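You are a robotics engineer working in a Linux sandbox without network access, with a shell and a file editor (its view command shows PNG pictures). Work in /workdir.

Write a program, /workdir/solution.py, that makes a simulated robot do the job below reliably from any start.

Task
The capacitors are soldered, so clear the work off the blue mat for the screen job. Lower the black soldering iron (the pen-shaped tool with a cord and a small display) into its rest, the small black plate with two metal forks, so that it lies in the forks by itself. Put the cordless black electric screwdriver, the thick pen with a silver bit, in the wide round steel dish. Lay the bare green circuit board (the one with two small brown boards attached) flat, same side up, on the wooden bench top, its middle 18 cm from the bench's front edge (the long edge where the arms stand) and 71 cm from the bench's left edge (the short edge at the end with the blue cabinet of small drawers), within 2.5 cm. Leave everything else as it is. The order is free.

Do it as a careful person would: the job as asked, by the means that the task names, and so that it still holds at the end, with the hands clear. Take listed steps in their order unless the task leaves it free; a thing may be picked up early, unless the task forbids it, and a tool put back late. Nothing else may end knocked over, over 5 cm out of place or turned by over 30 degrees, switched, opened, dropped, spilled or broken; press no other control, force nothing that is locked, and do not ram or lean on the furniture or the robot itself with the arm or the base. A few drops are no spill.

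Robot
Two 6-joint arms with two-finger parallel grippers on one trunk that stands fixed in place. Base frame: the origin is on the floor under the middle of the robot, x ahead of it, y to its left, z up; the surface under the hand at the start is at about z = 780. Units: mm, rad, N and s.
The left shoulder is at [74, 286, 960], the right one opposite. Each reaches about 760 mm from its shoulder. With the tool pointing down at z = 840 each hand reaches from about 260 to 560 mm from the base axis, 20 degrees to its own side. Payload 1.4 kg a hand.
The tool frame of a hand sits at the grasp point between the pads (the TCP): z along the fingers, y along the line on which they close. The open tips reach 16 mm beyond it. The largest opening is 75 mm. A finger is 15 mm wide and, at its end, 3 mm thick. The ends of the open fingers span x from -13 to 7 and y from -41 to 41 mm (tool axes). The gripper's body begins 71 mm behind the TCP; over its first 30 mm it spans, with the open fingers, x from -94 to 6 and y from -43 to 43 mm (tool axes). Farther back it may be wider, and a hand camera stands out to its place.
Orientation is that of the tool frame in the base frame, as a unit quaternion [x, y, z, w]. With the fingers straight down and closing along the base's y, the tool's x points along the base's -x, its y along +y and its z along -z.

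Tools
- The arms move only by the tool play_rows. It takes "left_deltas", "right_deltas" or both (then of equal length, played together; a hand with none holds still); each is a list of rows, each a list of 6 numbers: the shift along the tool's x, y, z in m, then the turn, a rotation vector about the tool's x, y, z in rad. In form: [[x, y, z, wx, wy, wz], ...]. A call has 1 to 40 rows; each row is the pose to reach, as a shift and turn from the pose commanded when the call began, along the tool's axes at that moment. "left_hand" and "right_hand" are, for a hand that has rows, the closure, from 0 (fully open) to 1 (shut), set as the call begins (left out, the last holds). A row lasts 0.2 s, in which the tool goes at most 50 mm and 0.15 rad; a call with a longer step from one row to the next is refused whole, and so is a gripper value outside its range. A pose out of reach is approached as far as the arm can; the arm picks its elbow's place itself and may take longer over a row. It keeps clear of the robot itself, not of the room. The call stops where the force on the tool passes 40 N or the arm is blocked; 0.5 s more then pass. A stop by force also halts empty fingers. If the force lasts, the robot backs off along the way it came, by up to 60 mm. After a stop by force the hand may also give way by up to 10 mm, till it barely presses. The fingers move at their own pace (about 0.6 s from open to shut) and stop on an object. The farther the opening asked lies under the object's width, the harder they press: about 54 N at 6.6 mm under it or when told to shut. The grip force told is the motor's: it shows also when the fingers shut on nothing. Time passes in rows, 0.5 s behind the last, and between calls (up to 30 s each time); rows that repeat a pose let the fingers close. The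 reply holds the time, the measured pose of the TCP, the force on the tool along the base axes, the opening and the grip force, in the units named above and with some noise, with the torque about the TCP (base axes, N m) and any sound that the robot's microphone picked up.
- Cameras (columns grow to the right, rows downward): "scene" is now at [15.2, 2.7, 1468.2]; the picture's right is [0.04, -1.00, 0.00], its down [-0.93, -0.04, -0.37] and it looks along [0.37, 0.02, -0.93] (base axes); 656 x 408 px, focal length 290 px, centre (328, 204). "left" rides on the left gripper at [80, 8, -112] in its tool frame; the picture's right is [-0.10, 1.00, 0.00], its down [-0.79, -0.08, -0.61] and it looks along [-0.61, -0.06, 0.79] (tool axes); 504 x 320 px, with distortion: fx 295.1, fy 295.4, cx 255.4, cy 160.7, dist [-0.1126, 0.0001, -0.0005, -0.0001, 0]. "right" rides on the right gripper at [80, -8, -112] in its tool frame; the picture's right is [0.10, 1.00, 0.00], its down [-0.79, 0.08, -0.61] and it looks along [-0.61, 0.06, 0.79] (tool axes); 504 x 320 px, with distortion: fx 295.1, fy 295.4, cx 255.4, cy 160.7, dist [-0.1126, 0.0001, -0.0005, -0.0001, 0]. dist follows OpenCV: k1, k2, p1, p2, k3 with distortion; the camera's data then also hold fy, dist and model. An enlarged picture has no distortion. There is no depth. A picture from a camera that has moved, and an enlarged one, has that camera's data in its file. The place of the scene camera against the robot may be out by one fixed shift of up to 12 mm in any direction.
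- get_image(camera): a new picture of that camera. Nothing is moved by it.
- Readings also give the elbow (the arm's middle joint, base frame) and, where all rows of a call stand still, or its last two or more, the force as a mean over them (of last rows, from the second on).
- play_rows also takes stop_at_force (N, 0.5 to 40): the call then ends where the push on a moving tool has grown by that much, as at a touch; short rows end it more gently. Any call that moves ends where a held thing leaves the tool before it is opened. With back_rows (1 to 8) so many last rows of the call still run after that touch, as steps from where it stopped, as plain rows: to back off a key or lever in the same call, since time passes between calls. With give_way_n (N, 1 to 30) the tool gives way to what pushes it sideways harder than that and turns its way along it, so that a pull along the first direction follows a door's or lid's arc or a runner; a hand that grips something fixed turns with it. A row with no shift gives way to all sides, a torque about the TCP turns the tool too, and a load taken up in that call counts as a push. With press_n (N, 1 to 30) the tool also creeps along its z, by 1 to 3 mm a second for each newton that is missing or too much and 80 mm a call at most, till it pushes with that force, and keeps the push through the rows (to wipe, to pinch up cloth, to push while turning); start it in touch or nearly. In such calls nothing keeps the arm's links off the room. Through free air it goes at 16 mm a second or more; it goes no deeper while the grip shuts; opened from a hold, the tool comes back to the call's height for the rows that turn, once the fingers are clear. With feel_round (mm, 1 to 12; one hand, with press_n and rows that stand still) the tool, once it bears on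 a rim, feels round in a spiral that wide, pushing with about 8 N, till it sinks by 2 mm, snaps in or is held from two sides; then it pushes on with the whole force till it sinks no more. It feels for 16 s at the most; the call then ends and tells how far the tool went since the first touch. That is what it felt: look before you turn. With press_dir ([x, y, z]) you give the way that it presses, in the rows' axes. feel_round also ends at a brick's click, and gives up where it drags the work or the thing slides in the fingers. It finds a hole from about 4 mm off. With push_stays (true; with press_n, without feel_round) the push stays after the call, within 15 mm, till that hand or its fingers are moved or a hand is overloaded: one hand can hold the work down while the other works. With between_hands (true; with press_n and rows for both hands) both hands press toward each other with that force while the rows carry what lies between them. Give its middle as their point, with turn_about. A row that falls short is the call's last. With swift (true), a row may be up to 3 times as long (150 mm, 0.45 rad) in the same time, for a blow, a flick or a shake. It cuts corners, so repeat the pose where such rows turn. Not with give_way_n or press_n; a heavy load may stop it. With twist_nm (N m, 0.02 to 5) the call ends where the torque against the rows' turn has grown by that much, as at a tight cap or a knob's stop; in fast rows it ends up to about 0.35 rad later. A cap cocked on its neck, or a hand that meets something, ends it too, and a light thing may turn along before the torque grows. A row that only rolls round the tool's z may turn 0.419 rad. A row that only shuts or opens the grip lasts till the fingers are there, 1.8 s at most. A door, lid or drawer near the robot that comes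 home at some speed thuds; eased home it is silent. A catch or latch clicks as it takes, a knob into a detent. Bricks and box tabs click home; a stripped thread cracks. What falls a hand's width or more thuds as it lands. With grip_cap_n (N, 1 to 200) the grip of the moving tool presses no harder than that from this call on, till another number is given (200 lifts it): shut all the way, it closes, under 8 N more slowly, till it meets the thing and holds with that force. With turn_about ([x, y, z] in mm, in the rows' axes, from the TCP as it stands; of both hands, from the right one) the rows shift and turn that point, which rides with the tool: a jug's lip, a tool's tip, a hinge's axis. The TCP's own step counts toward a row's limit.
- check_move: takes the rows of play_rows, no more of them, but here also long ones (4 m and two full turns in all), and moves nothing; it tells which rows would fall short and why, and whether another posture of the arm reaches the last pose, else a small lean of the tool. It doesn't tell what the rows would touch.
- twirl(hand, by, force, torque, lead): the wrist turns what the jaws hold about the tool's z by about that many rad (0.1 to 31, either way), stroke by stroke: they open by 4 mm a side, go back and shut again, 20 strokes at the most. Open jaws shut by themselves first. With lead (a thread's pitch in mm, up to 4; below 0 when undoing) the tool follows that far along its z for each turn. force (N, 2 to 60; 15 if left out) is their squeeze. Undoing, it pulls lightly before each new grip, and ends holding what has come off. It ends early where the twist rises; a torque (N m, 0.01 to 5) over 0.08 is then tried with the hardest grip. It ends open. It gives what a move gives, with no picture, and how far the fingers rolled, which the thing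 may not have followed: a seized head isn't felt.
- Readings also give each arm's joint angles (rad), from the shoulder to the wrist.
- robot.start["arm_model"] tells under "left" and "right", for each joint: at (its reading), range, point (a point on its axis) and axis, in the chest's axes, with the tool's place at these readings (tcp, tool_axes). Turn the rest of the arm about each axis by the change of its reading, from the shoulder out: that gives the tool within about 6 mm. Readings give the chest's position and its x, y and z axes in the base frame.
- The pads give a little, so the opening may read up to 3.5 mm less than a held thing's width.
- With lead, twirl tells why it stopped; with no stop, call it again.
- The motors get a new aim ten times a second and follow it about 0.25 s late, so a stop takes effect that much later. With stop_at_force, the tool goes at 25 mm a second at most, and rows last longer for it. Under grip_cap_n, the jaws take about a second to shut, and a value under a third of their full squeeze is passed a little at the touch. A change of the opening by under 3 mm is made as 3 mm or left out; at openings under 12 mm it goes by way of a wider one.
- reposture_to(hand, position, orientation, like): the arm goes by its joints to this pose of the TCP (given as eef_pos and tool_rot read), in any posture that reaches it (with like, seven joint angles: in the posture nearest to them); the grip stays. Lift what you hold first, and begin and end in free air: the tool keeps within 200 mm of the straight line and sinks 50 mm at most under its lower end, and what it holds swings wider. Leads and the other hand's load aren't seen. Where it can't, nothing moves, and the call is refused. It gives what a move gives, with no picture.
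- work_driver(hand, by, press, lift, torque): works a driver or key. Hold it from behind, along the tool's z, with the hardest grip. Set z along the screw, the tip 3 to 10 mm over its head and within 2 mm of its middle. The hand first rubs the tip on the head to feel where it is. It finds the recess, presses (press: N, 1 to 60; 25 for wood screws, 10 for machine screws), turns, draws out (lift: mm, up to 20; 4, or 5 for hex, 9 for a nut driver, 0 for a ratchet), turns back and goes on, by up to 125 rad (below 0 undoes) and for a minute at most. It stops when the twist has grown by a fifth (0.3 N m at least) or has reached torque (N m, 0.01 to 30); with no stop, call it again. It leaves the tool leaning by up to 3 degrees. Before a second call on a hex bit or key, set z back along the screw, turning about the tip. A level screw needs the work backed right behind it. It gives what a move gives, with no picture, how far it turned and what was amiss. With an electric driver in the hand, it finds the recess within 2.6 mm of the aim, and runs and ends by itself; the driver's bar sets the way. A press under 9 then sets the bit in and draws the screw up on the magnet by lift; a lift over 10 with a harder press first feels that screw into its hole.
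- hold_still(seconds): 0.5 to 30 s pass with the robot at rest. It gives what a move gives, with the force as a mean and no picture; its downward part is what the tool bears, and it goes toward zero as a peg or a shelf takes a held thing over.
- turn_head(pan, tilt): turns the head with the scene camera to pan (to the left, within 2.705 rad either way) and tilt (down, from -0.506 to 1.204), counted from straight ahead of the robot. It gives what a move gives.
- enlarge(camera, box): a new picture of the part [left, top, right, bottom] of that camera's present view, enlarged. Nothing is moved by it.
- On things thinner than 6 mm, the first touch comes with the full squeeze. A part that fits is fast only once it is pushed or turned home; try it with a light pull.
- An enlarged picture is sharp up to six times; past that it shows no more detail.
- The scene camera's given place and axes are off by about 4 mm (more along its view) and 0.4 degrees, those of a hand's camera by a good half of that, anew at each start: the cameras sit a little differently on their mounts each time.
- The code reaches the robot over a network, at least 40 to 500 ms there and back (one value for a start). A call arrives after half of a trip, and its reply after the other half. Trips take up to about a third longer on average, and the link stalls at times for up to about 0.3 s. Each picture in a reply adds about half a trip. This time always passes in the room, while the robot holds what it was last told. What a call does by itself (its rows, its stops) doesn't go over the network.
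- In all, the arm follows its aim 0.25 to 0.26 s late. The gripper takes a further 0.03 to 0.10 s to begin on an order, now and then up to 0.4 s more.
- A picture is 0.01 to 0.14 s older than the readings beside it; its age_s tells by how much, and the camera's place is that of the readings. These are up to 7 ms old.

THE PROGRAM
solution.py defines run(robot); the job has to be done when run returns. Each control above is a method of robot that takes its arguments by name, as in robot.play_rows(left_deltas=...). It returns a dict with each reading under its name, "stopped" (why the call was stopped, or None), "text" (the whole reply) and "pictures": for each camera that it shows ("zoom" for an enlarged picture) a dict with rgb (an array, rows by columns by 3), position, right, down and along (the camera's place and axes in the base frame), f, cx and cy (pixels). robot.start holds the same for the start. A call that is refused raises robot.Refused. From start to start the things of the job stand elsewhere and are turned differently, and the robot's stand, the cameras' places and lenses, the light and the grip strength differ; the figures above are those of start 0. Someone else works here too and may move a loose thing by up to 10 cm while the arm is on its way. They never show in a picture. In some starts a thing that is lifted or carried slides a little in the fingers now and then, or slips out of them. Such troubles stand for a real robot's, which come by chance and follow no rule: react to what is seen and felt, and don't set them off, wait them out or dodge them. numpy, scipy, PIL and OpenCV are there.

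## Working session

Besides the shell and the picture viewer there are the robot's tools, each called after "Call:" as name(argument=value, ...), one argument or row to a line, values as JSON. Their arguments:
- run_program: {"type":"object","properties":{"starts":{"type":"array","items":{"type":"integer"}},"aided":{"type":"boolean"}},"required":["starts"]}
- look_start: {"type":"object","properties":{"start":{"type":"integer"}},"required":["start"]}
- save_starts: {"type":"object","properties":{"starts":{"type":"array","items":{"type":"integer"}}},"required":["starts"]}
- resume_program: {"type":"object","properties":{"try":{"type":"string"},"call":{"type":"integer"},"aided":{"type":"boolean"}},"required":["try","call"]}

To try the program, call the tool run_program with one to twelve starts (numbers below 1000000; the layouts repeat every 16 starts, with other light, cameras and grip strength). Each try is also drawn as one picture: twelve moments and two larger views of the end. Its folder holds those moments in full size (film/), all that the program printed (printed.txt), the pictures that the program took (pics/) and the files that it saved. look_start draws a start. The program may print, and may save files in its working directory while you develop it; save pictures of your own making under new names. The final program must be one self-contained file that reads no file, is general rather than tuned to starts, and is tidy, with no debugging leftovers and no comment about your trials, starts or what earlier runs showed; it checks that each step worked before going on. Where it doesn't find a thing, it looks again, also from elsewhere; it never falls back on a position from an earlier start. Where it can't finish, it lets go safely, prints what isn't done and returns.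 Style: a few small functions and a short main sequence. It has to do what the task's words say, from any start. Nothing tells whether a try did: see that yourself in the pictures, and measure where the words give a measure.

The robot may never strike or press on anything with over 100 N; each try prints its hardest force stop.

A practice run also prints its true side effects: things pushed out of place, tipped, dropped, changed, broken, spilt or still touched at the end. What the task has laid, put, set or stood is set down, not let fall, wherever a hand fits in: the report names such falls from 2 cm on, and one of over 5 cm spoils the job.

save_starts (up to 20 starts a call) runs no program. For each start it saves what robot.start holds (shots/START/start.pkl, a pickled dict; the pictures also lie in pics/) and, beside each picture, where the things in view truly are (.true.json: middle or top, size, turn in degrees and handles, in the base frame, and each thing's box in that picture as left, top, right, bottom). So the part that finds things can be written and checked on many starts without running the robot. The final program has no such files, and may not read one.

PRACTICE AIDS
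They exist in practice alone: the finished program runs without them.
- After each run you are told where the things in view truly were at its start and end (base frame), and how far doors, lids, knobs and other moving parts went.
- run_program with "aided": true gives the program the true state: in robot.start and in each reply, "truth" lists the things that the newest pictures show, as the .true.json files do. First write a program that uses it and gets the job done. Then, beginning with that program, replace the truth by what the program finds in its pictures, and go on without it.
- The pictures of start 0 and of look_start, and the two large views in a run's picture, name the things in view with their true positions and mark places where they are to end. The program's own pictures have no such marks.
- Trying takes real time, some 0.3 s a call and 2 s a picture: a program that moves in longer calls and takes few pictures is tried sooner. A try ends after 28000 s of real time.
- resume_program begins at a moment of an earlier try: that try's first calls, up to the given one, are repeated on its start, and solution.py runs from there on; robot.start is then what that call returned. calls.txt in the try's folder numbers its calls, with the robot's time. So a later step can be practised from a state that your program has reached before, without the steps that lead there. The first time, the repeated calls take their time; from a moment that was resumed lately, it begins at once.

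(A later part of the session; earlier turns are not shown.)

Call:
run_program(
  starts=[110,111,119,120,121,122],
  aided=true,
)

```text
start 110: the program ran to its end; ended at 1000 s after 533 calls; force stops 0; side effects: none; picture: runs/032_start110/film.png
truly, at the start (base frame, mm): soldering iron middle [519.0, -50.0, 797.0], turned -89.0 degrees; soldering iron cradle top [410.0, -170.0, 806.0], turned -90.0 degrees; electric screwdriver middle [552.0, -74.0, 790.0], turned -135.0 degrees; steel parts dish middle [263.0, 2.0, 801.0], turned 89.0 degrees; green circuit board middle [560.0, 87.0, 789.0], turned -55.0 degrees; workbench front strip top [305.0, 50.0, 780.0], turned -90.0 degrees; soldering iron rest middle [410.0, -170.0, 802.0], turned -90.0 degrees; brown power board middle [491.0, 115.0, 792.0], turned to -0.0 degrees (shut -12.0, open 35.0); four-wire ribbon middle [508.0, 121.0, 788.0], turned to 0.0 degrees (shut -35.0, open 5.0); brown headphone board middle [520.0, 152.0, 786.0], turned to 0.0 degrees (shut -30.0, open 30.0); wire nippers middle [582.0, -105.0, 786.0], turned -90.0 degrees; nippers handle middle [598.0, -141.0, 788.0], turned to -0.0 degrees (shut 0.0, open 21.0); narrow sorting mat middle [610.0, -226.0, 782.0], turned -90.0 degrees; tester key middle [495.0, 316.0, 807.0], slid to -0.0 (shut 0.0, open 2.0); volume wheel middle [591.0, 108.0, 790.0], turned to -0.0 degrees (shut 0.0, open 240.0); tester spring contact middle [476.0, 365.0, 790.0], slid to -0.0 (shut 0.0, open 2.0)
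truly, at the end (base frame, mm): soldering iron middle [409.0, -142.0, 812.0], turned -90.0 degrees; soldering iron cradle top [410.0, -170.0, 806.0], turned -90.0 degrees; electric screwdriver middle [282.0, 19.0, 820.0], turned -137.0 degrees; steel parts dish middle [263.0, 2.0, 801.0], turned 89.0 degrees; green circuit board middle [363.0, 194.0, 787.0], turned -55.0 degrees; workbench front strip top [305.0, 50.0, 780.0], turned -90.0 degrees; old 10 F capacitor c9 middle [271.0, 247.0, 789.0], turned -49.0 degrees; old 100 F capacitor c10 middle [304.0, 253.0, 785.0], turned -84.0 degrees; old 100 F capacitor c11 middle [307.0, 246.0, 785.0], turned -84.0 degrees; brown headphone board middle [328.0, 260.0, 784.0], turned to 12.4 degrees (shut -30.0, open 30.0); old 100 F capacitor c8 middle [288.0, 228.0, 792.0], turned -49.0 degrees; brown power board middle [294.0, 222.0, 790.0], turned to 0.0 degrees (shut -12.0, open 35.0); four-wire ribbon middle [315.0, 229.0, 786.0], turned to -7.2 degrees (shut -35.0, open 5.0); old 33 F capacitor c7 middle [298.0, 217.0, 790.0], turned -49.0 degrees; solder wire dispenser middle [476.0, 494.0, 788.0], turned -87.0 degrees; tweezers leg middle [463.0, 692.0, 783.0], turned to -0.0 degrees (shut 0.0, open 4.0)
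truly, parts that move: brown power board turns from -12 (shut) to 35 (open) degrees: -0 at the start, -0 to -0 on the way, 0 at the end; four-wire ribbon turns from -35 (shut) to 5 (open) degrees: 0 at the start, -7.2 to 0 on the way, -7.2 at the end; brown headphone board turns from -30 (shut) to 30 (open) degrees: 0 at the start, 0 to 12.5 on the way, 12.4 at the end; nippers handle turns from 0 (shut) to 21 (open) degrees: -0 at the start, -0 to -0 on the way, -0 at the end; tester key slides from 0 (shut) to 2 (open) mm: -0 at the start, -0 to -0 on the way, -0 at the end; volume wheel turns from 0 (shut) to 240 (open) degrees: -0 at the start, -0 to -0 on the way, 0 at the end; tester spring contact slides from 0 (shut) to 2 (open) mm: -0 at the start, -0 to -0 on the way, -0 at the end; handheld battery drawer slides from 0 (shut) to 58 (open) mm: 0.1 at the start, 0.1 to 0.1 on the way, 0.1 at the end
FAKE circuit board -42 -28
Could not lay the circuit board on the bench yet: it is not where it was seen.
FAKE soldering iron 14 -90
Could not lower the soldering iron into its rest yet: it may have been moved along its length.
FAKE iron's rest 25 -70
Could not lower the soldering iron into its rest yet: the move was stopped (stopped in row 5 (right hand): the held thing left the tool; the commanded pose is now the measured one).
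Could not lower the soldering iron into its rest yet: the move was stopped (stopped in row 5 (right hand): the held thing left the tool; the commanded pose is now the measured one).
FAKE screwdriver 37 -46
Could not put the screwdriver in the dish yet: it may have been moved along its length.
FAKE steel dish -41 -48
Could not put the screwdriver in the dish yet: the move was stopped (stopped in row 5 (right hand): the held thing left the tool; the commanded pose is now the measured one).
Could not put the screwdriver in the dish yet: the move was stopped (stopped in row 6 (right hand): the held thing left the tool; the commanded pose is now the measured one).
Could not leave the screwdriver the right way up yet: it is not where it was seen.
Could not leave the screwdriver the right way up yet: the arm was held back.

start 111: the program ran to its end; ended at 594 s after 347 calls; force stops 0; side effects: none; picture: runs/032_start111/film.png
truly, at the start (base frame, mm): soldering iron middle [519.0, -100.0, 797.0], turned -89.0 degrees; soldering iron cradle top [410.0, -220.0, 806.0], turned -90.0 degrees; electric screwdriver middle [552.0, -124.0, 790.0], turned -135.0 degrees; steel parts dish middle [285.0, -35.0, 801.0], turned 165.0 degrees; green circuit board middle [560.0, 37.0, 789.0], turned -55.0 degrees; workbench front strip top [305.0, 0.0, 780.0], turned -90.0 degrees; soldering iron rest middle [410.0, -220.0, 802.0], turned -90.0 degrees; brown power board middle [491.0, 65.0, 792.0], turned to -0.0 degrees (shut -12.0, open 35.0); four-wire ribbon middle [508.0, 71.0, 788.0], turned to 0.0 degrees (shut -35.0, open 5.0); brown headphone board middle [520.0, 102.0, 786.0], turned to 0.0 degrees (shut -30.0, open 30.0); wire nippers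 middle [582.0, -155.0, 786.0], turned -90.0 degrees; nippers handle middle [598.0, -191.0, 788.0], turned to -0.0 degrees (shut 0.0, open 21.0); tester key middle [495.0, 266.0, 807.0], slid to -0.0 (shut 0.0, open 2.0); volume wheel middle [591.0, 58.0, 790.0], turned to -0.0 degrees (shut 0.0, open 240.0); narrow sorting mat middle [610.0, -276.0, 782.0], turned -90.0 degrees; tester spring contact middle [476.0, 315.0, 790.0], slid to -0.0 (shut 0.0, open 2.0)
truly, at the end (base frame, mm): soldering iron middle [410.0, -193.0, 812.0], turned -90.0 degrees; soldering iron cradle top [410.0, -220.0, 806.0], turned -90.0 degrees; electric screwdriver middle [307.0, -13.0, 821.0], turned -131.0 degrees; steel parts dish middle [287.0, -36.0, 801.0], turned 167.0 degrees; green circuit board middle [364.0, 131.0, 787.0], turned -54.0 degrees; workbench front strip top [305.0, 0.0, 780.0], turned -90.0 degrees; iron temperature key middle [411.0, -268.0, 817.0], slid to -0.0 (shut 0.0, open 1.0); solder wire dispenser middle [476.0, 444.0, 788.0], turned -87.0 degrees; case screw middle [486.0, -410.0, 782.0], turned 180.0 degrees; tweezers leg middle [463.0, 642.0, 783.0], turned to -0.0 degrees (shut 0.0, open 4.0); tweezers middle [468.0, 631.0, 783.0], turned -86.0 degrees; brown headphone board middle [327.0, 196.0, 784.0], turned to 1.9 degrees (shut -30.0, open 30.0); handheld back shell middle [540.0, -550.0, 803.0], turned -90.0 degrees; iron heat key middle [411.0, -217.0, 817.0], slid to -0.0 (shut 0.0, open 1.0); handheld battery drawer middle [540.0, -482.0, 788.0], slid to 0.0 (shut 0.0, open 58.0); brown power board middle [295.0, 158.0, 790.0], turned to 0.0 degrees (shut -12.0, open 35.0)
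truly, parts that move: brown power board turns from -12 (shut) to 35 (open) degrees: -0 at the start, -0 to -0 on the way, 0 at the end; four-wire ribbon turns from -35 (shut) to 5 (open) degrees: 0 at the start, -4.1 to 0 on the way, -4.1 at the end; brown headphone board turns from -30 (shut) to 30 (open) degrees: 0 at the start, 0 to 1.9 on the way, 1.9 at the end; nippers handle turns from 0 (shut) to 21 (open) degrees: -0 at the start, -0 to -0 on the way, -0 at the end; tester key slides from 0 (shut) to 2 (open) mm: -0 at the start, -0 to -0 on the way, -0 at the end; volume wheel turns from 0 (shut) to 240 (open) degrees: -0 at the start, -0 to -0 on the way, 0 at the end; tester spring contact slides from 0 (shut) to 2 (open) mm: -0 at the start, -0 to -0 on the way, -0 at the end; handheld battery drawer slides from 0 (shut) to 58 (open) mm: 0.1 at the start, 0 to 0.1 on the way, 0 at the end
FAKE circuit board -32 -70
Could not lay the circuit board on the bench yet: it is not where it was seen.
FAKE soldering iron -9 -64
Could not lower the soldering iron into its rest yet: it is not where it was seen.
FAKE iron's rest 12 19
Could not lower the soldering iron into its rest yet: the iron's rest has been moved.
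FAKE screwdriver 49 33
Could not put the screwdriver in the dish yet: it is not where it was seen.
FAKE steel dish 23 59
Could not put the screwdriver in the dish yet: the steel dish has been moved.

start 119: the program ran to its end; ended at 547 s after 343 calls; force stops 0; side effects: none; picture: runs/032_start119/film.png
truly, at the start (base frame, mm): soldering iron middle [519.0, 0.0, 797.0], turned -89.0 degrees; soldering iron cradle top [410.0, -120.0, 806.0], turned -90.0 degrees; electric screwdriver middle [552.0, -24.0, 790.0], turned -135.0 degrees; steel parts dish middle [261.0, -20.0, 801.0], turned 85.0 degrees; green circuit board middle [560.0, 137.0, 789.0], turned -55.0 degrees; workbench front strip top [305.0, 100.0, 780.0], turned -90.0 degrees; soldering iron rest middle [410.0, -120.0, 802.0], turned -90.0 degrees; brown power board middle [491.0, 165.0, 792.0], turned to -0.0 degrees (shut -12.0, open 35.0); four-wire ribbon middle [508.0, 171.0, 788.0], turned to 0.0 degrees (shut -35.0, open 5.0); brown headphone board middle [520.0, 202.0, 786.0], turned to 0.0 degrees (shut -30.0, open 30.0); tester key middle [495.0, 366.0, 807.0], slid to -0.0 (shut 0.0, open 2.0); volume wheel middle [591.0, 158.0, 790.0], turned to -0.0 degrees (shut 0.0, open 240.0); tester spring contact middle [476.0, 415.0, 790.0], slid to -0.0 (shut 0.0, open 2.0); wire nippers middle [582.0, -55.0, 786.0], turned -90.0 degrees; parts tester middle [514.0, 390.0, 793.0], turned -90.0 degrees; large silicone mat middle [622.0, 104.0, 783.0], turned -90.0 degrees
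truly, at the end (base frame, mm): soldering iron middle [410.0, -91.0, 812.0], turned -91.0 degrees; soldering iron cradle top [410.0, -120.0, 806.0], turned -90.0 degrees; electric screwdriver middle [277.0, 12.0, 822.0], turned -121.0 degrees; steel parts dish middle [261.0, -20.0, 801.0], turned 85.0 degrees; green circuit board middle [363.0, 248.0, 787.0], turned -56.0 degrees; workbench front strip top [305.0, 100.0, 780.0], turned -90.0 degrees; old 10 F capacitor c9 middle [272.0, 302.0, 789.0], turned -50.0 degrees; old 100 F capacitor c10 middle [307.0, 307.0, 785.0], turned -84.0 degrees; old 100 F capacitor c8 middle [289.0, 283.0, 792.0], turned -50.0 degrees; old 100 F capacitor c11 middle [311.0, 300.0, 785.0], turned -83.0 degrees; brown power board middle [295.0, 277.0, 790.0], turned to 0.0 degrees (shut -12.0, open 35.0); brown headphone board middle [332.0, 314.0, 784.0], turned to 17.1 degrees (shut -30.0, open 30.0); old 33 F capacitor c7 middle [298.0, 272.0, 790.0], turned -50.0 degrees; four-wire ribbon middle [317.0, 284.0, 786.0], turned to -10.8 degrees (shut -35.0, open 5.0); old 10 F capacitor c4 middle [334.0, 228.0, 786.0], turned -56.0 degrees; old 100 F capacitor c5 middle [375.0, 259.0, 785.0], turned -55.0 degrees
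truly, parts that move: brown power board turns from -12 (shut) to 35 (open) degrees: -0 at the start, -0 to -0 on the way, 0 at the end; four-wire ribbon turns from -35 (shut) to 5 (open) degrees: 0 at the start, -10.8 to 0 on the way, -10.8 at the end; brown headphone board turns from -30 (shut) to 30 (open) degrees: 0 at the start, -0.8 to 17.1 on the way, 17.1 at the end; tester key slides from 0 (shut) to 2 (open) mm: -0 at the start, -0 to -0 on the way, -0 at the end; volume wheel turns from 0 (shut) to 240 (open) degrees: -0 at the start, -0 to -0 on the way, 0 at the end; tester spring contact slides from 0 (shut) to 2 (open) mm: -0 at the start, -0 to -0 on the way, -0 at the end; handheld battery drawer slides from 0 (shut) to 58 (open) mm: 0.1 at the start, 0 to 0.1 on the way, 0 at the end; phone kickstand turns from 0 (shut) to 26 (open) degrees: 0 at the start, 0 to 0 on the way, 0 at the end
FAKE circuit board -55 10
Could not lay the circuit board on the bench yet: it is not where it was seen.
FAKE soldering iron 20 -72
FAKE iron's rest -67 63
Could not lower the soldering iron into its rest yet: the iron's rest has been moved.
FAKE screwdriver 38 -66
Could not put the screwdriver in the dish yet: it may have been moved along its length.
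FAKE steel dish -18 -71
Could not put the screwdriver in the dish yet: the steel dish has been moved.

start 120: the program ran to its end; ended at 470 s after 315 calls; force stops 0; side effects: none; picture: runs/032_start120/film.png
truly, at the start (base frame, mm): soldering iron middle [519.0, 0.0, 797.0], turned -89.0 degrees; soldering iron cradle top [410.0, -120.0, 806.0], turned -90.0 degrees; electric screwdriver middle [552.0, -24.0, 790.0], turned -135.0 degrees; steel parts dish middle [251.0, -79.0, 801.0], turned -160.0 degrees; green circuit board middle [560.0, 137.0, 789.0], turned -55.0 degrees; workbench front strip top [305.0, 100.0, 780.0], turned -90.0 degrees; soldering iron rest middle [410.0, -120.0, 802.0], turned -90.0 degrees; brown power board middle [491.0, 165.0, 792.0], turned to -0.0 degrees (shut -12.0, open 35.0); four-wire ribbon middle [508.0, 171.0, 788.0], turned to 0.0 degrees (shut -35.0, open 5.0); brown headphone board middle [520.0, 202.0, 786.0], turned to 0.0 degrees (shut -30.0, open 30.0); tester key middle [495.0, 366.0, 807.0], slid to -0.0 (shut 0.0, open 2.0); volume wheel middle [591.0, 158.0, 790.0], turned to -0.0 degrees (shut 0.0, open 240.0); wire nippers middle [582.0, -55.0, 786.0], turned -90.0 degrees; tester spring contact middle [476.0, 415.0, 790.0], slid to -0.0 (shut 0.0, open 2.0); parts tester middle [514.0, 390.0, 793.0], turned -90.0 degrees; nippers handle middle [598.0, -91.0, 788.0], turned to -0.0 degrees (shut 0.0, open 21.0)
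truly, at the end (base frame, mm): soldering iron middle [411.0, -93.0, 812.0], turned -92.0 degrees; soldering iron cradle top [410.0, -120.0, 806.0], turned -90.0 degrees; electric screwdriver middle [264.0, -43.0, 822.0], turned -105.0 degrees; steel parts dish middle [251.0, -79.0, 801.0], turned -160.0 degrees; green circuit board middle [362.0, 246.0, 787.0], turned -55.0 degrees; workbench front strip top [305.0, 100.0, 780.0], turned -90.0 degrees; old 10 F capacitor c9 middle [270.0, 299.0, 789.0], turned -49.0 degrees; old 100 F capacitor c10 middle [300.0, 308.0, 785.0], turned -76.0 degrees; old 100 F capacitor c11 middle [302.0, 300.0, 785.0], turned -76.0 degrees; old 100 F capacitor c8 middle [286.0, 280.0, 792.0], turned -49.0 degrees; brown headphone board middle [325.0, 311.0, 784.0], turned to -1.0 degrees (shut -30.0, open 30.0); brown power board middle [293.0, 274.0, 790.0], turned to 0.4 degrees (shut -12.0, open 35.0); old 33 F capacitor c7 middle [296.0, 269.0, 790.0], turned -49.0 degrees; four-wire ribbon middle [312.0, 280.0, 786.0], turned to -3.7 degrees (shut -35.0, open 5.0); old 10 F capacitor c4 middle [332.0, 225.0, 786.0], turned -55.0 degrees; old 100 F capacitor c5 middle [373.0, 256.0, 786.0], turned -54.0 degrees
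truly, parts that move: brown power board turns from -12 (shut) to 35 (open) degrees: -0 at the start, -0 to 0.4 on the way, 0.4 at the end; four-wire ribbon turns from -35 (shut) to 5 (open) degrees: 0 at the start, -3.7 to 0 on the way, -3.7 at the end; brown headphone board turns from -30 (shut) to 30 (open) degrees: 0 at the start, -1 to 0.3 on the way, -1 at the end; tester key slides from 0 (shut) to 2 (open) mm: -0 at the start, -0 to -0 on the way, -0 at the end; volume wheel turns from 0 (shut) to 240 (open) degrees: -0 at the start, -0 to -0 on the way, 0 at the end; tester spring contact slides from 0 (shut) to 2 (open) mm: -0 at the start, -0 to -0 on the way, -0 at the end; nippers handle turns from 0 (shut) to 21 (open) degrees: -0 at the start, -0 to -0 on the way, -0 at the end; handheld battery drawer slides from 0 (shut) to 58 (open) mm: 0.1 at the start, 0 to 0.1 on the way, 0 at the end
FAKE circuit board -88 -23
Could not lay the circuit board on the bench yet: it is not where it was seen.
FAKE soldering iron -37 20
Could not lower the soldering iron into its rest yet: it may have been moved along its length.
FAKE iron's rest 53 -57
Could not lower the soldering iron into its rest yet: the iron's rest has been moved.
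FAKE screwdriver -30 -2
Could not put the screwdriver in the dish yet: it is not where it was seen.
FAKE steel dish -11 -35
Could not put the screwdriver in the dish yet: the steel dish has been moved.

start 121: the program ran to its end; ended at 534 s after 306 calls; force stops 0; side effects: none; picture: runs/032_start121/film.png
truly, at the start (base frame, mm): soldering iron middle [519.0, -50.0, 797.0], turned -89.0 degrees; soldering iron cradle top [410.0, -170.0, 806.0], turned -90.0 degrees; electric screwdriver middle [552.0, -74.0, 790.0], turned -135.0 degrees; steel parts dish middle [282.0, 16.0, 801.0], turned -95.0 degrees; green circuit board middle [560.0, 87.0, 789.0], turned -55.0 degrees; workbench front strip top [305.0, 50.0, 780.0], turned -90.0 degrees; soldering iron rest middle [410.0, -170.0, 802.0], turned -90.0 degrees; brown power board middle [491.0, 115.0, 792.0], turned to -0.0 degrees (shut -12.0, open 35.0); four-wire ribbon middle [508.0, 121.0, 788.0], turned to 0.0 degrees (shut -35.0, open 5.0); brown headphone board middle [520.0, 152.0, 786.0], turned to 0.0 degrees (shut -30.0, open 30.0); wire nippers middle [582.0, -105.0, 786.0], turned -90.0 degrees; tester key middle [495.0, 316.0, 807.0], slid to -0.0 (shut 0.0, open 2.0); volume wheel middle [591.0, 108.0, 790.0], turned to -0.0 degrees (shut 0.0, open 240.0); nippers handle middle [598.0, -141.0, 788.0], turned to -0.0 degrees (shut 0.0, open 21.0); tester spring contact middle [476.0, 365.0, 790.0], slid to -0.0 (shut 0.0, open 2.0); parts tester middle [514.0, 340.0, 793.0], turned -90.0 degrees
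truly, at the end (base frame, mm): soldering iron middle [411.0, -144.0, 812.0], turned -91.0 degrees; soldering iron cradle top [410.0, -170.0, 806.0], turned -90.0 degrees; electric screwdriver middle [305.0, 39.0, 821.0], turned -134.0 degrees; steel parts dish middle [282.0, 16.0, 801.0], turned -94.0 degrees; green circuit board middle [363.0, 190.0, 787.0], turned -55.0 degrees; workbench front strip top [305.0, 50.0, 780.0], turned -90.0 degrees; old 10 F capacitor c9 middle [272.0, 243.0, 789.0], turned -49.0 degrees; old 100 F capacitor c10 middle [298.0, 251.0, 783.0], turned -72.0 degrees; old 100 F capacitor c11 middle [301.0, 243.0, 783.0], turned -71.0 degrees; brown headphone board middle [324.0, 255.0, 784.0], turned to -0.2 degrees (shut -30.0, open 30.0); old 100 F capacitor c8 middle [288.0, 224.0, 792.0], turned -49.0 degrees; solder wire dispenser middle [476.0, 494.0, 788.0], turned -87.0 degrees; brown power board middle [295.0, 218.0, 790.0], turned to 0.0 degrees (shut -12.0, open 35.0); four-wire ribbon middle [312.0, 224.0, 786.0], turned to -0.5 degrees (shut -35.0, open 5.0); old 33 F capacitor c7 middle [298.0, 213.0, 790.0], turned -49.0 degrees; case screw middle [486.0, -360.0, 782.0], turned 180.0 degrees
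truly, parts that move: brown power board turns from -12 (shut) to 35 (open) degrees: -0 at the start, -0 to -0 on the way, 0 at the end; four-wire ribbon turns from -35 (shut) to 5 (open) degrees: 0 at the start, -0.5 to 0 on the way, -0.5 at the end; brown headphone board turns from -30 (shut) to 30 (open) degrees: 0 at the start, -0.2 to 0 on the way, -0.2 at the end; tester key slides from 0 (shut) to 2 (open) mm: -0 at the start, -0 to -0 on the way, -0 at the end; volume wheel turns from 0 (shut) to 240 (open) degrees: -0 at the start, -0 to -0 on the way, 0 at the end; nippers handle turns from 0 (shut) to 21 (open) degrees: -0 at the start, -0 to -0 on the way, -0 at the end; tester spring contact slides from 0 (shut) to 2 (open) mm: -0 at the start, -0 to -0 on the way, -0 at the end; handheld battery drawer slides from 0 (shut) to 58 (open) mm: 0.1 at the start, 0 to 0.1 on the way, 0 at the end
FAKE circuit board -19 14
Could not lay the circuit board on the bench yet: it is not where it was seen.
FAKE soldering iron -39 4
Could not lower the soldering iron into its rest yet: it may have been moved along its length.
FAKE iron's rest -22 -5
Could not lower the soldering iron into its rest yet: the iron's rest has been moved.
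FAKE screwdriver -54 -24
Could not put the screwdriver in the dish yet: it is not where it was seen.
FAKE steel dish 19 45
Could not put the screwdriver in the dish yet: the steel dish has been moved.

start 122: the program ran to its end; ended at 487 s after 318 calls; force stops 0; side effects: none; picture: runs/032_start122/film.png
truly, at the start (base frame, mm): soldering iron middle [519.0, -50.0, 797.0], turned -89.0 degrees; soldering iron cradle top [410.0, -170.0, 806.0], turned -90.0 degrees; electric screwdriver middle [552.0, -74.0, 790.0], turned -135.0 degrees; steel parts dish middle [263.0, -50.0, 801.0], turned -173.0 degrees; green circuit board middle [560.0, 87.0, 789.0], turned -55.0 degrees; workbench front strip top [305.0, 50.0, 780.0], turned -90.0 degrees; soldering iron rest middle [410.0, -170.0, 802.0], turned -90.0 degrees; brown power board middle [491.0, 115.0, 792.0], turned to -0.0 degrees (shut -12.0, open 35.0); four-wire ribbon middle [508.0, 121.0, 788.0], turned to 0.0 degrees (shut -35.0, open 5.0); brown headphone board middle [520.0, 152.0, 786.0], turned to 0.0 degrees (shut -30.0, open 30.0); tester key middle [495.0, 316.0, 807.0], slid to -0.0 (shut 0.0, open 2.0); wire nippers middle [582.0, -105.0, 786.0], turned -90.0 degrees; tester spring contact middle [476.0, 365.0, 790.0], slid to -0.0 (shut 0.0, open 2.0); volume wheel middle [591.0, 108.0, 790.0], turned to -0.0 degrees (shut 0.0, open 240.0); parts tester middle [514.0, 340.0, 793.0], turned -90.0 degrees; nippers handle middle [598.0, -141.0, 788.0], turned to -0.0 degrees (shut 0.0, open 21.0)
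truly, at the end (base frame, mm): soldering iron middle [409.0, -142.0, 812.0], turned -90.0 degrees; soldering iron cradle top [410.0, -170.0, 806.0], turned -90.0 degrees; electric screwdriver middle [277.0, -23.0, 821.0], turned -120.0 degrees; steel parts dish middle [263.0, -50.0, 801.0], turned -173.0 degrees; green circuit board middle [365.0, 192.0, 787.0], turned -55.0 degrees; workbench front strip top [305.0, 50.0, 780.0], turned -90.0 degrees; old 10 F capacitor c9 middle [274.0, 245.0, 789.0], turned -49.0 degrees; old 100 F capacitor c10 middle [307.0, 251.0, 785.0], turned -83.0 degrees; old 100 F capacitor c11 middle [310.0, 244.0, 785.0], turned -82.0 degrees; old 100 F capacitor c8 middle [290.0, 226.0, 792.0], turned -49.0 degrees; brown headphone board middle [332.0, 257.0, 784.0], turned to 11.6 degrees (shut -30.0, open 30.0); brown power board middle [297.0, 220.0, 790.0], turned to 0.1 degrees (shut -12.0, open 35.0); old 33 F capacitor c7 middle [300.0, 215.0, 790.0], turned -49.0 degrees; four-wire ribbon middle [318.0, 227.0, 786.0], turned to -8.4 degrees (shut -35.0, open 5.0); solder wire dispenser middle [476.0, 494.0, 788.0], turned -87.0 degrees; old 100 F capacitor c5 middle [377.0, 202.0, 786.0], turned -56.0 degrees
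truly, parts that move: brown power board turns from -12 (shut) to 35 (open) degrees: -0 at the start, -0 to 0.1 on the way, 0.1 at the end; four-wire ribbon turns from -35 (shut) to 5 (open) degrees: 0 at the start, -8.5 to 0 on the way, -8.4 at the end; brown headphone board turns from -30 (shut) to 30 (open) degrees: 0 at the start, -1.5 to 11.6 on the way, 11.6 at the end; tester key slides from 0 (shut) to 2 (open) mm: -0 at the start, -0 to -0 on the way, -0 at the end; tester spring contact slides from 0 (shut) to 2 (open) mm: -0 at the start, -0 to -0 on the way, -0 at the end; volume wheel turns from 0 (shut) to 240 (open) degrees: -0 at the start, -0 to -0 on the way, 0 at the end; nippers handle turns from 0 (shut) to 21 (open) degrees: -0 at the start, -0 to -0 on the way, -0 at the end; handheld battery drawer slides from 0 (shut) to 58 (open) mm: 0.1 at the start, 0 to 0.1 on the way, 0 at the end
FAKE circuit board 18 -53
Could not lay the circuit board on the bench yet: it is not where it was seen.
FAKE soldering iron 37 -44
Could not lower the soldering iron into its rest yet: it may have been moved along its length.
FAKE iron's rest -9 -18
Could not lower the soldering iron into its rest yet: the iron's rest has been moved.
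FAKE screwdriver -39 18
Could not put the screwdriver in the dish yet: it is not where it was seen.
FAKE steel dish -30 20
Could not put the screwdriver in the dish yet: the steel dish has been moved.
```

```bash
cd /workdir && python3 dev/sum.py runs/032_start110 && grep -n "held back" -B22 -A14 runs/032_start110/log.txt | cut -c1-220
```

```text
032_start110 
  [lay] 17 L0.36/0/13/0>-54 fit.37 TROUBLE(it is not where it was seen) 
  [lay] 35 L0.36/0/25/0>-54 fit.84 p1.00 41 L0.36/0/25/0>-54 fit.93 dn-0.8 hand[-0,1,-2,-0,0,0].96 put-0.23 
  [lower] 83 R0.36/180/25/0>-89 fit.51 p0.10 TROUBLE(it may have been moved along its length) 
  [lower] 101 R0.36/180/25/0>-89 fit.96 p0.96 107 R0.36/180/25/0>-89 fit.91 dn-0.8 TROUBLE(slip) 
  [lower] 137 R0.36/180/25/0>-89 fit.84 p1.00 143 R0.36/180/25/0>-89 fit.98 dn0.7 TROUBLE(slip) 
  [lower] 174 R0.36/180/25/0>-90 fit.90 p1.00 180 R0.36/180/25/0>-90 fit.98 dn-0.5 hand[-0,-0,0,0,-1,-0].87 holder.89 put0.26 
  [put] x x 222 R0.36/180/19/0>-119 fit.72 p0.19 TROUBLE(it may have been moved along its length) 
  [put] x x x x 244 R0.36/180/16/0>-104 fit.57 p0.49 x x x x 254 R0.36/180/16/0>-104 fit.59 dn1.2 TROUBLE(slip) 
  [put] 288 R0.36/180/10/0>-134 fit.58 p0.73 294 R0.36/180/10/0>-135 fit.64 dn1.1 TROUBLE(slip) 
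  [put] 324 R0.36/180/10/0>-135 fit.60 p0.69 330 R0.36/180/10/0>-136 fit.61 dn0.6 hand[-0,0,-0,0,0,0].87 holder.00 put-1.07 roll-115/0.33 
  [leave] roll-115/0.33 fit.66 p1.00 fit.51 dn0.9 ctr-4/0.79 roll-90/0.22 
  [leave] roll-90/0.22 fit.66 p1.00 fit.49 dn0.3 ctr-5/0.79 roll-90/0.63 
  [leave] roll-90/0.63 fit.63 p1.00 fit.28 !!468out of reach, approached as far as the arm can: ro TROUBLE(it is not where it was seen) roll-80/0.33 
  [leave] roll-80/0.33 x x x x !!481out of reach, approached as far as the arm can: ro TROUBLE(the arm was held back) roll-80/0.46 
  [leave] roll-80/0.46 x x x x fit.66 p1.00 fit.62 dn0.3 ctr0/0.66 roll0/11.53 roll0/11.53
620-474 seated? [ 404.2 -142.8  812. ] -89.69 0.43
621-474 iron placed? [62.4 -0.4  0.  -9.6  0.1  0. ]
622-474 find steel dish [257.4   2.2 780. ] 2.34 0.96
623-474 screwdriver placed? [278.1  19.3 820.2] -135.29 -14.98 0.79
624-474 screwdriver placed? [278.1  19.3 820.2] -135.29 -14.98 0.79
625-474 roll -80 0.33
626-474 JOB leave the screwdriver the right way up
627-474 screwdriver placed? [278.1  19.3 820.2] -135.29 -14.98 0.79
628-474 roll -80 0.33
629-475   check right hand would fall short: row 3 (row 3: the arm would meet the robot's body; short by 12.0 mm and 0.0 rad; another posture of the arm reaches the l
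630-476   check left hand would fall short: row 3 (row 3: the arm would meet the robot's body; short by 16.0 mm and 0.0 rad; another posture of the arm reaches the la
631-477   check right hand would fall short: row 3 (row 3: the arm would meet the robot's body; short by 28.0 mm and 0.0 rad; another posture of the arm reaches the l
632-478   check left hand would fall short: row 3, 4 (row 3: the arm would meet the robot's body; short by 36.0 mm and 0.0 rad; another posture of the arm reaches the
633-479   check every row is in reach
634-480   check every row is in reach
635-480 stroke right 4 [ 23. -47.]
636-481 !! TEXT right hand out of reach, approached as far as the arm can: row 2 (row 2: the arm would meet the robot's body; short by 10.0 mm and 0.017 rad) | right joints allow a turn about the tool's z of: [1.92, 0.0]
637-481     step [ 350. -320. 1000.] miss [-183.8   12.8  -30.6  -11.1  -12.    16.4] gap 32.40 
638-482     step [ 164.6 -306.1  976.1] miss [172.2  80.   27.9  -4.2   8.8  -0.4] gap 32.40 
639-483     step [ 160.4 -303.3  993.4] miss [-0.2  1.1 -0.   0.1  0.3 -0. ] gap 32.40 
640-484     step [ 154.6 -292.2 1043.4] miss [20.6 13.8 -3.7  2.3 -3.2 -0.1] gap 32.40 
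641-486     step [ 150. -500. 1000.] miss [ 0.1 -0.6 -1.5  0.   1.  -0.2] gap 32.40 
642:486 TROUBLE the arm was held back
643-492 find circuit board [356.1 194.6 787. ] -55.10 0.90
644-492 find iron's rest [ 404.2 -169.2  780. ] 89.87 0.79
645-492 seated? [ 404.4 -142.8  812. ] -89.54 0.41
646-492 iron placed? [62.4 -0.8 -0.  -9.6 -0.1  0. ]
647-492 find steel dish [257.3   2.1 780. ] -1.46 0.97
648-492 screwdriver placed? [278.1  19.3 820.2] -135.29 -14.98 0.80
649-492 screwdriver placed? [278.1  19.3 820.2] -135.29 -14.98 0.80
650-492 roll -80 0.46
651-492 JOB leave the screwdriver the right way up
652-492 screwdriver placed? [278.1  19.3 820.2] -135.29 -14.98 0.80
653-492 roll -80 0.46
654-493   check right hand would fall short: row 3 (row 3: the arm would meet the robot's body; short by 9.0 mm and 0.0 rad; another posture of the arm reaches the la
655-494   check left hand would fall short: row 3 (row 3: the arm would meet the robot's body; short by 15.0 mm and 0.0 rad; another posture of the arm reaches the la
656-495   check right hand would fall short: row 3 (row 3: the arm would meet the robot's body; short by 24.0 mm and 0.0 rad; another posture of the arm reaches the l
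```

```bash
cd /workdir && sed -n '585,618p;657,700p' runs/032_start110/log.txt | cut -c1-330; grep -E "^\((46[0-9]|48[0-6])," runs/032_start110/raw.txt | cut -c1-330
```

```text
453 find iron's rest [ 404.2 -169.2  780. ] 89.84 0.79
453 seated? [ 404.5 -142.8  812. ] -89.54 0.41
453 iron placed? [62.3 -0.8 -0.  -9.7 -0.1  0. ]
453 find steel dish [257.3   2.1 780. ] -1.48 0.96
453 screwdriver placed? [278.1  19.4 820.3] -135.29 -14.98 0.79
453 screwdriver placed? [278.1  19.4 820.3] -135.29 -14.98 0.79
453 roll -90 0.63
453 JOB leave the screwdriver the right way up
453 screwdriver placed? [278.1  19.4 820.3] -135.29 -14.98 0.79
453 roll -90 0.63
454   check every row is in reach
455   check every row is in reach
455 stroke right 4 [ 35. -35.]
456     step [ 350. -320. 1000.] miss [-0.4 -0.2 -0.4  0.2 -0.1  0.1] gap 32.40 
457     step [229.  -27.7 896.4] miss [-3.6 -3.8  3.1  0.2  0.1  0.1] gap 32.40 
458   grip 32 -> 32.40
459    match 0.73 False
459   locate right [-0.1 -2.3  0.8 -0.   0.2  0.2]
459 raised [279.5  20.  818.5] [835.7 801.3] [278.1  19.4 820.3]
459 refit [279.6  20.  818.5] -135.98 -12.43 0.63
459 paint 1.00
460     step [221.6  13.1 860.1] miss [-0.7 -1.4 -0.5  0.   0.2 -0.1] gap 32.40 
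461     step [234.1  12.  847.9] miss [-1.4  0.7  0.6  0.4  0.4  0.2] gap 32.40 
462     step [242.3  11.2 840. ] miss [-1.7 -0.2 -0.4 -0.   0.1  0.1] gap 32.40 
463    match 0.46 False
463   locate right [-15.4  -7.8   7.2   1.7   0.2   3.8]
463 refit [280.2  19.1 819.2] -134.42 -11.36 0.28
464     step [221.9   5.5 851.3] miss [-0.7 -0.6  0.3  0.1 -0.2  0. ] gap 32.40 
465     step [211.5   9.1 865.5] miss [-0.4 -0.  -0.3 -0.1 -0.2 -0. ] gap 32.40 
466     step [199.    8.6 915.5] miss [-1.4 -0.7  0.7  0.2 -0.  -0.1] gap 32.40 
468 !! TEXT right hand out of reach, approached as far as the arm can: row 16 (row 16: the arm would meet the robot's body; short by 17.0 mm and 0.035 rad) | right joints allow a turn about the tool's z of: [1.92, 0.0]
468     step [ 150. -500. 1000.] miss [ 16.9 193.6 -29.7 -11.1 -12.3  16.3] gap 32.40 
468 TROUBLE it is not where it was seen
474 find circuit board [356.1 194.6 787. ] -55.07 0.96
496   check left hand would fall short: row 3, 4 (row 3: the arm would meet the robot's body; short by 33.0 mm and 0.0 rad; another posture of the arm reaches the
497   check every row is in reach
498   check every row is in reach
498 stroke right 4 [ 23. -47.]
499     step [ 350. -320. 1000.] miss [-0.5 -0.9 -6.2 -0.2  1.3 -0.2] gap 32.40 
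500     step [230.7 -29.5 896.3] miss [-2.7 -4.3 -0.6  0.   1.3 -0.5] gap 32.40 
501   grip 32 -> 32.40
502    match 0.74 False
502   locate right [14.2  6.1 -5.1 -0.8  0.3 -2.9]
502 raised [278.   19.4 820.9] [839.7 802. ] [278.1  19.3 820.2]
502 refit [278.   19.4 820.9] -135.60 -13.63 0.66
502 paint 1.00
503     step [226.2   2.6 867.5] miss [-0.7 -2.7 -6.2 -0.1  1.4 -0.5] gap 32.40 
504     step [237.2   4.1 853.8] miss [-2.1 -1.9 -5.8 -0.4  1.2 -0.4] gap 32.40 
505     step [244.2   5.1 845. ] miss [-0.5 -2.6 -3.8 -0.6  0.6 -0.3] gap 32.40 
506    match 0.82 False
506   locate right [ 0.7  4.2 -0.9 -1.1  0.5 -0.8]
506 refit [278.2  19.2 821. ] -135.34 -13.52 0.62
507     step [247.2   4.8 841. ] miss [-0.8 -1.5 -4.  -0.6  0.8 -0.4] gap 32.40 
508     step [249.3   3.2 832.9] miss [-0.3  0.4  2.1  0.2  0.3 -0.4] gap 32.40 
509     step [251.2   3.2 830.4] miss [ 0.6 -2.4 -4.  -0.6  0.2  0.1] gap 32.40 
510     step [256.3   3.1 823.5] miss [-2.6 -3.4 -4.3 -1.   0.8  0.1] gap 32.40 
510 down 0.26
512   grip 0 -> 15.10
513     step [256.2  -2.4 818.3] miss [-0.6 -0.5 -0.5 -0.   0.3 -0.4] gap 15.10 
514     step [258.3  -4.1 816.8] miss [-1.6 -0.6 -0.9  0.1  1.5 -0.8] gap 15.10 
515   TRUTH {'electric screwdriver': ([286.0, 17.0, 821.0], -136.0, 21)}
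515 centre 0.48 0.66
516     step [257.3  -5.5 815.8] miss [-0.6 -0.   0.3  0.6  0.8 -0.2] gap 15.10 
517     step [256.7  -5.6 811. ] miss [-1.5  1.2  4.5  1.   1.  -0. ] gap 15.10 
518     step [256.7  -5.6 810.5] miss [-2.8  2.1  5.2  1.5  1.5  0.2] gap 15.10 
519   TRUTH {'electric screwdriver': ([285.0, 17.0, 821.0], -137.0, 23)}
520     step [254.1  -3.9 815.2] miss [ 0.2  0.3  0.9  0.4  0.5 -0.3] gap 15.10 
521   grip 32 -> 32.00
522     step [254.3  -6.6 825.6] miss [-1.7  2.1  1.   0.8  0.9  0. ] gap 32.00 
523     step [261.6 -19.3 836. ] miss [-0.6 -0.1 -1.7  0.3  0.9 -0.5] gap 32.00 
524     step [249.2 -18.4 886. ] miss [ 1.6 -2.3 -5.  -0.5  0.5 -0.3] gap 32.00 
525   TRUTH {'electric screwdriver': ([282.0, 19.0, 820.0], -137.0, 12)}
526     step [ 350. -320. 1000.] miss [-0.9 -0.2  0.1 -0.2 -0.1 -0.2] gap 32.00 
527     step [ 150. -500. 1000.] miss [-0.6  0.8  2.9 -1.3  0.8  0. ] gap 32.00 
533 find circuit board [356.1 194.6 787. ] -55.09 0.91
533 find iron's rest [ 404.2 -169.2  780. ] 89.89 0.79
533 seated? [ 404.2 -142.8  812. ] -89.69 0.42
533 iron placed? [62.4 -0.4  0.  -9.6  0.1  0. ]
(460, 'right', [-0.0023910057436794464, 0.034913585457510984, 0.05408534711048097, 0.6023783065337416, 0.06643513109613038, -0.040719850644371725], [218.8, 20.0, 857.5], [-0.314, 0.897, -0.203, 0.238], [1.325, 0.609, 0.0, 1.604, 1.019, 2.201, 0.679], [0.6, -5.5, 0.1], 32.4, 0.1, None, 879.0)
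(461, 'right', [-0.0028947731958367624, -0.002723719236745761, 0.01990358976132639, 0.004062478618024864, 0.004368840629171871, -0.006509079767436202], [230.9, 20.9, 846.7], [-0.316, 0.896, -0.199, 0.239], [1.295, 0.627, 0.0, 1.618, 0.956, 2.201, 0.637], [-1.1, 0.1, 0.5], 32.4, 0.0, None, 880.9)
(462, 'right', [-0.0034702186273189582, -0.0014248330673444234, 0.011165176965818192, 0.00628614416711374, -0.005061734885477266, 3.809360575964053e-05], [238.9, 19.2, 837.9], [-0.315, 0.895, -0.203, 0.24], [1.278, 0.648, 0.0, 1.625, 0.922, 2.21, 0.618], [-1.3, -1.1, 1.0], 32.4, 0.1, None, 882.7)
(464, 'right', [-0.003681441167419254, 0.0014761265178411238, -0.017284104785507997, -0.025974744955263217, -0.014591362266424197, 0.019964178633455502], [234.1, 19.7, 843.0], [-0.315, 0.895, -0.203, 0.241], [1.29, 0.635, 0.0, 1.623, 0.942, 2.21, 0.634], [0.7, 0.2, -2.2], 32.4, 0.0, None, 885.3)
(465, 'right', [0.0005690518502285419, 0.0010502055154764179, -0.018242738157271135, -0.003009229905599411, 0.003173706432859594, -7.206484060237093e-05], [224.0, 24.4, 856.6], [-0.315, 0.895, -0.205, 0.24], [1.316, 0.628, 0.0, 1.576, 1.021, 2.208, 0.667], [0.8, -0.2, -2.6], 32.4, 0.0, None, 887.1)
(466, 'right', [-0.005714667264995885, -0.01928049476643744, -0.04765253225626085, -0.0033365409443022152, 0.003890954564515169, -0.00010453325032833843], [210.0, 23.7, 907.8], [-0.314, 0.896, -0.202, 0.239], [1.349, 0.555, 0.0, 1.478, 1.21, 2.201, 0.707], [-0.4, 1.9, -1.6], 32.4, 0.1, None, 889.2)
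(468, 'right', [0.36287545484278605, -0.3898688790111633, -0.005824362660735382, -0.3480590189524441, 0.4841684129658336, 0.7225782348833785], [167.9, -290.9, 967.6], [-0.102, 0.984, -0.085, 0.116], [0.374, -0.675, 0.0, 2.316, 1.319, 1.796, 0.145], [1.3, 1.0, 2.3], 32.4, 0.0, None, 893.9)
(481, 'right', [0.17575770847829905, -0.3015998224928585, -0.0076981260560245665, -0.09954324334168677, 0.24534745971236122, 0.5884160074126263], [167.2, -291.7, 966.7], [-0.103, 0.984, -0.085, 0.114], [0.368, -0.675, 0.0, 2.32, 1.319, 1.794, 0.14], [0.0, 1.3, 1.3], 32.4, 0.0, None, 909.4)
(482, 'right', [-0.1921616476632376, 0.032624250226841414, 0.0006856147166517686, 0.030510630581961098, 0.1636220231066118, -0.03521818980470799], [342.9, -221.2, 998.0], [-0.11, 0.988, -0.108, 0.032], [0.377, 0.239, 0.0, 1.494, 1.401, 1.796, 0.154], [-2.8, -2.4, -0.2], 32.4, 0.1, None, 912.5)
(483, 'right', [0.19534387092481728, -0.024423715440090813, 0.006602318219381619, -0.02853206797149076, -0.16089553044363733, 0.03005841152646909], [161.0, -285.9, 990.5], [-0.103, 0.985, -0.083, 0.111], [0.424, -0.66, 0.0, 2.215, 1.426, 1.798, 0.199], [0.9, -1.0, 0.4], 32.4, 0.0, None, 915.7)
(484, 'right', [-0.03317543191268767, 0.01083651060759469, -0.046820181754528956, -0.02379717521224571, -0.07397699346560134, 0.029373882495775737], [176.5, -262.6, 1037.0], [-0.097, 0.983, -0.068, 0.142], [0.532, -0.567, 0.0, 1.984, 1.517, 1.813, 0.311], [0.6, -2.1, -2.5], 32.4, 0.0, None, 918.0)
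(486, 'right', [0.09624533000418996, -0.21571028145134294, 0.05518277190556759, -0.10648207141139608, 0.2846549808755673, 0.26972942086731233], [140.1, -496.1, 994.2], [0.042, 0.999, -0.006, 0.008], [-1.019, -0.159, 0.0, 1.911, 1.368, 1.566, -0.935], [0.8, -0.1, 0.8], 32.4, 0.0, None, 922.4)
```

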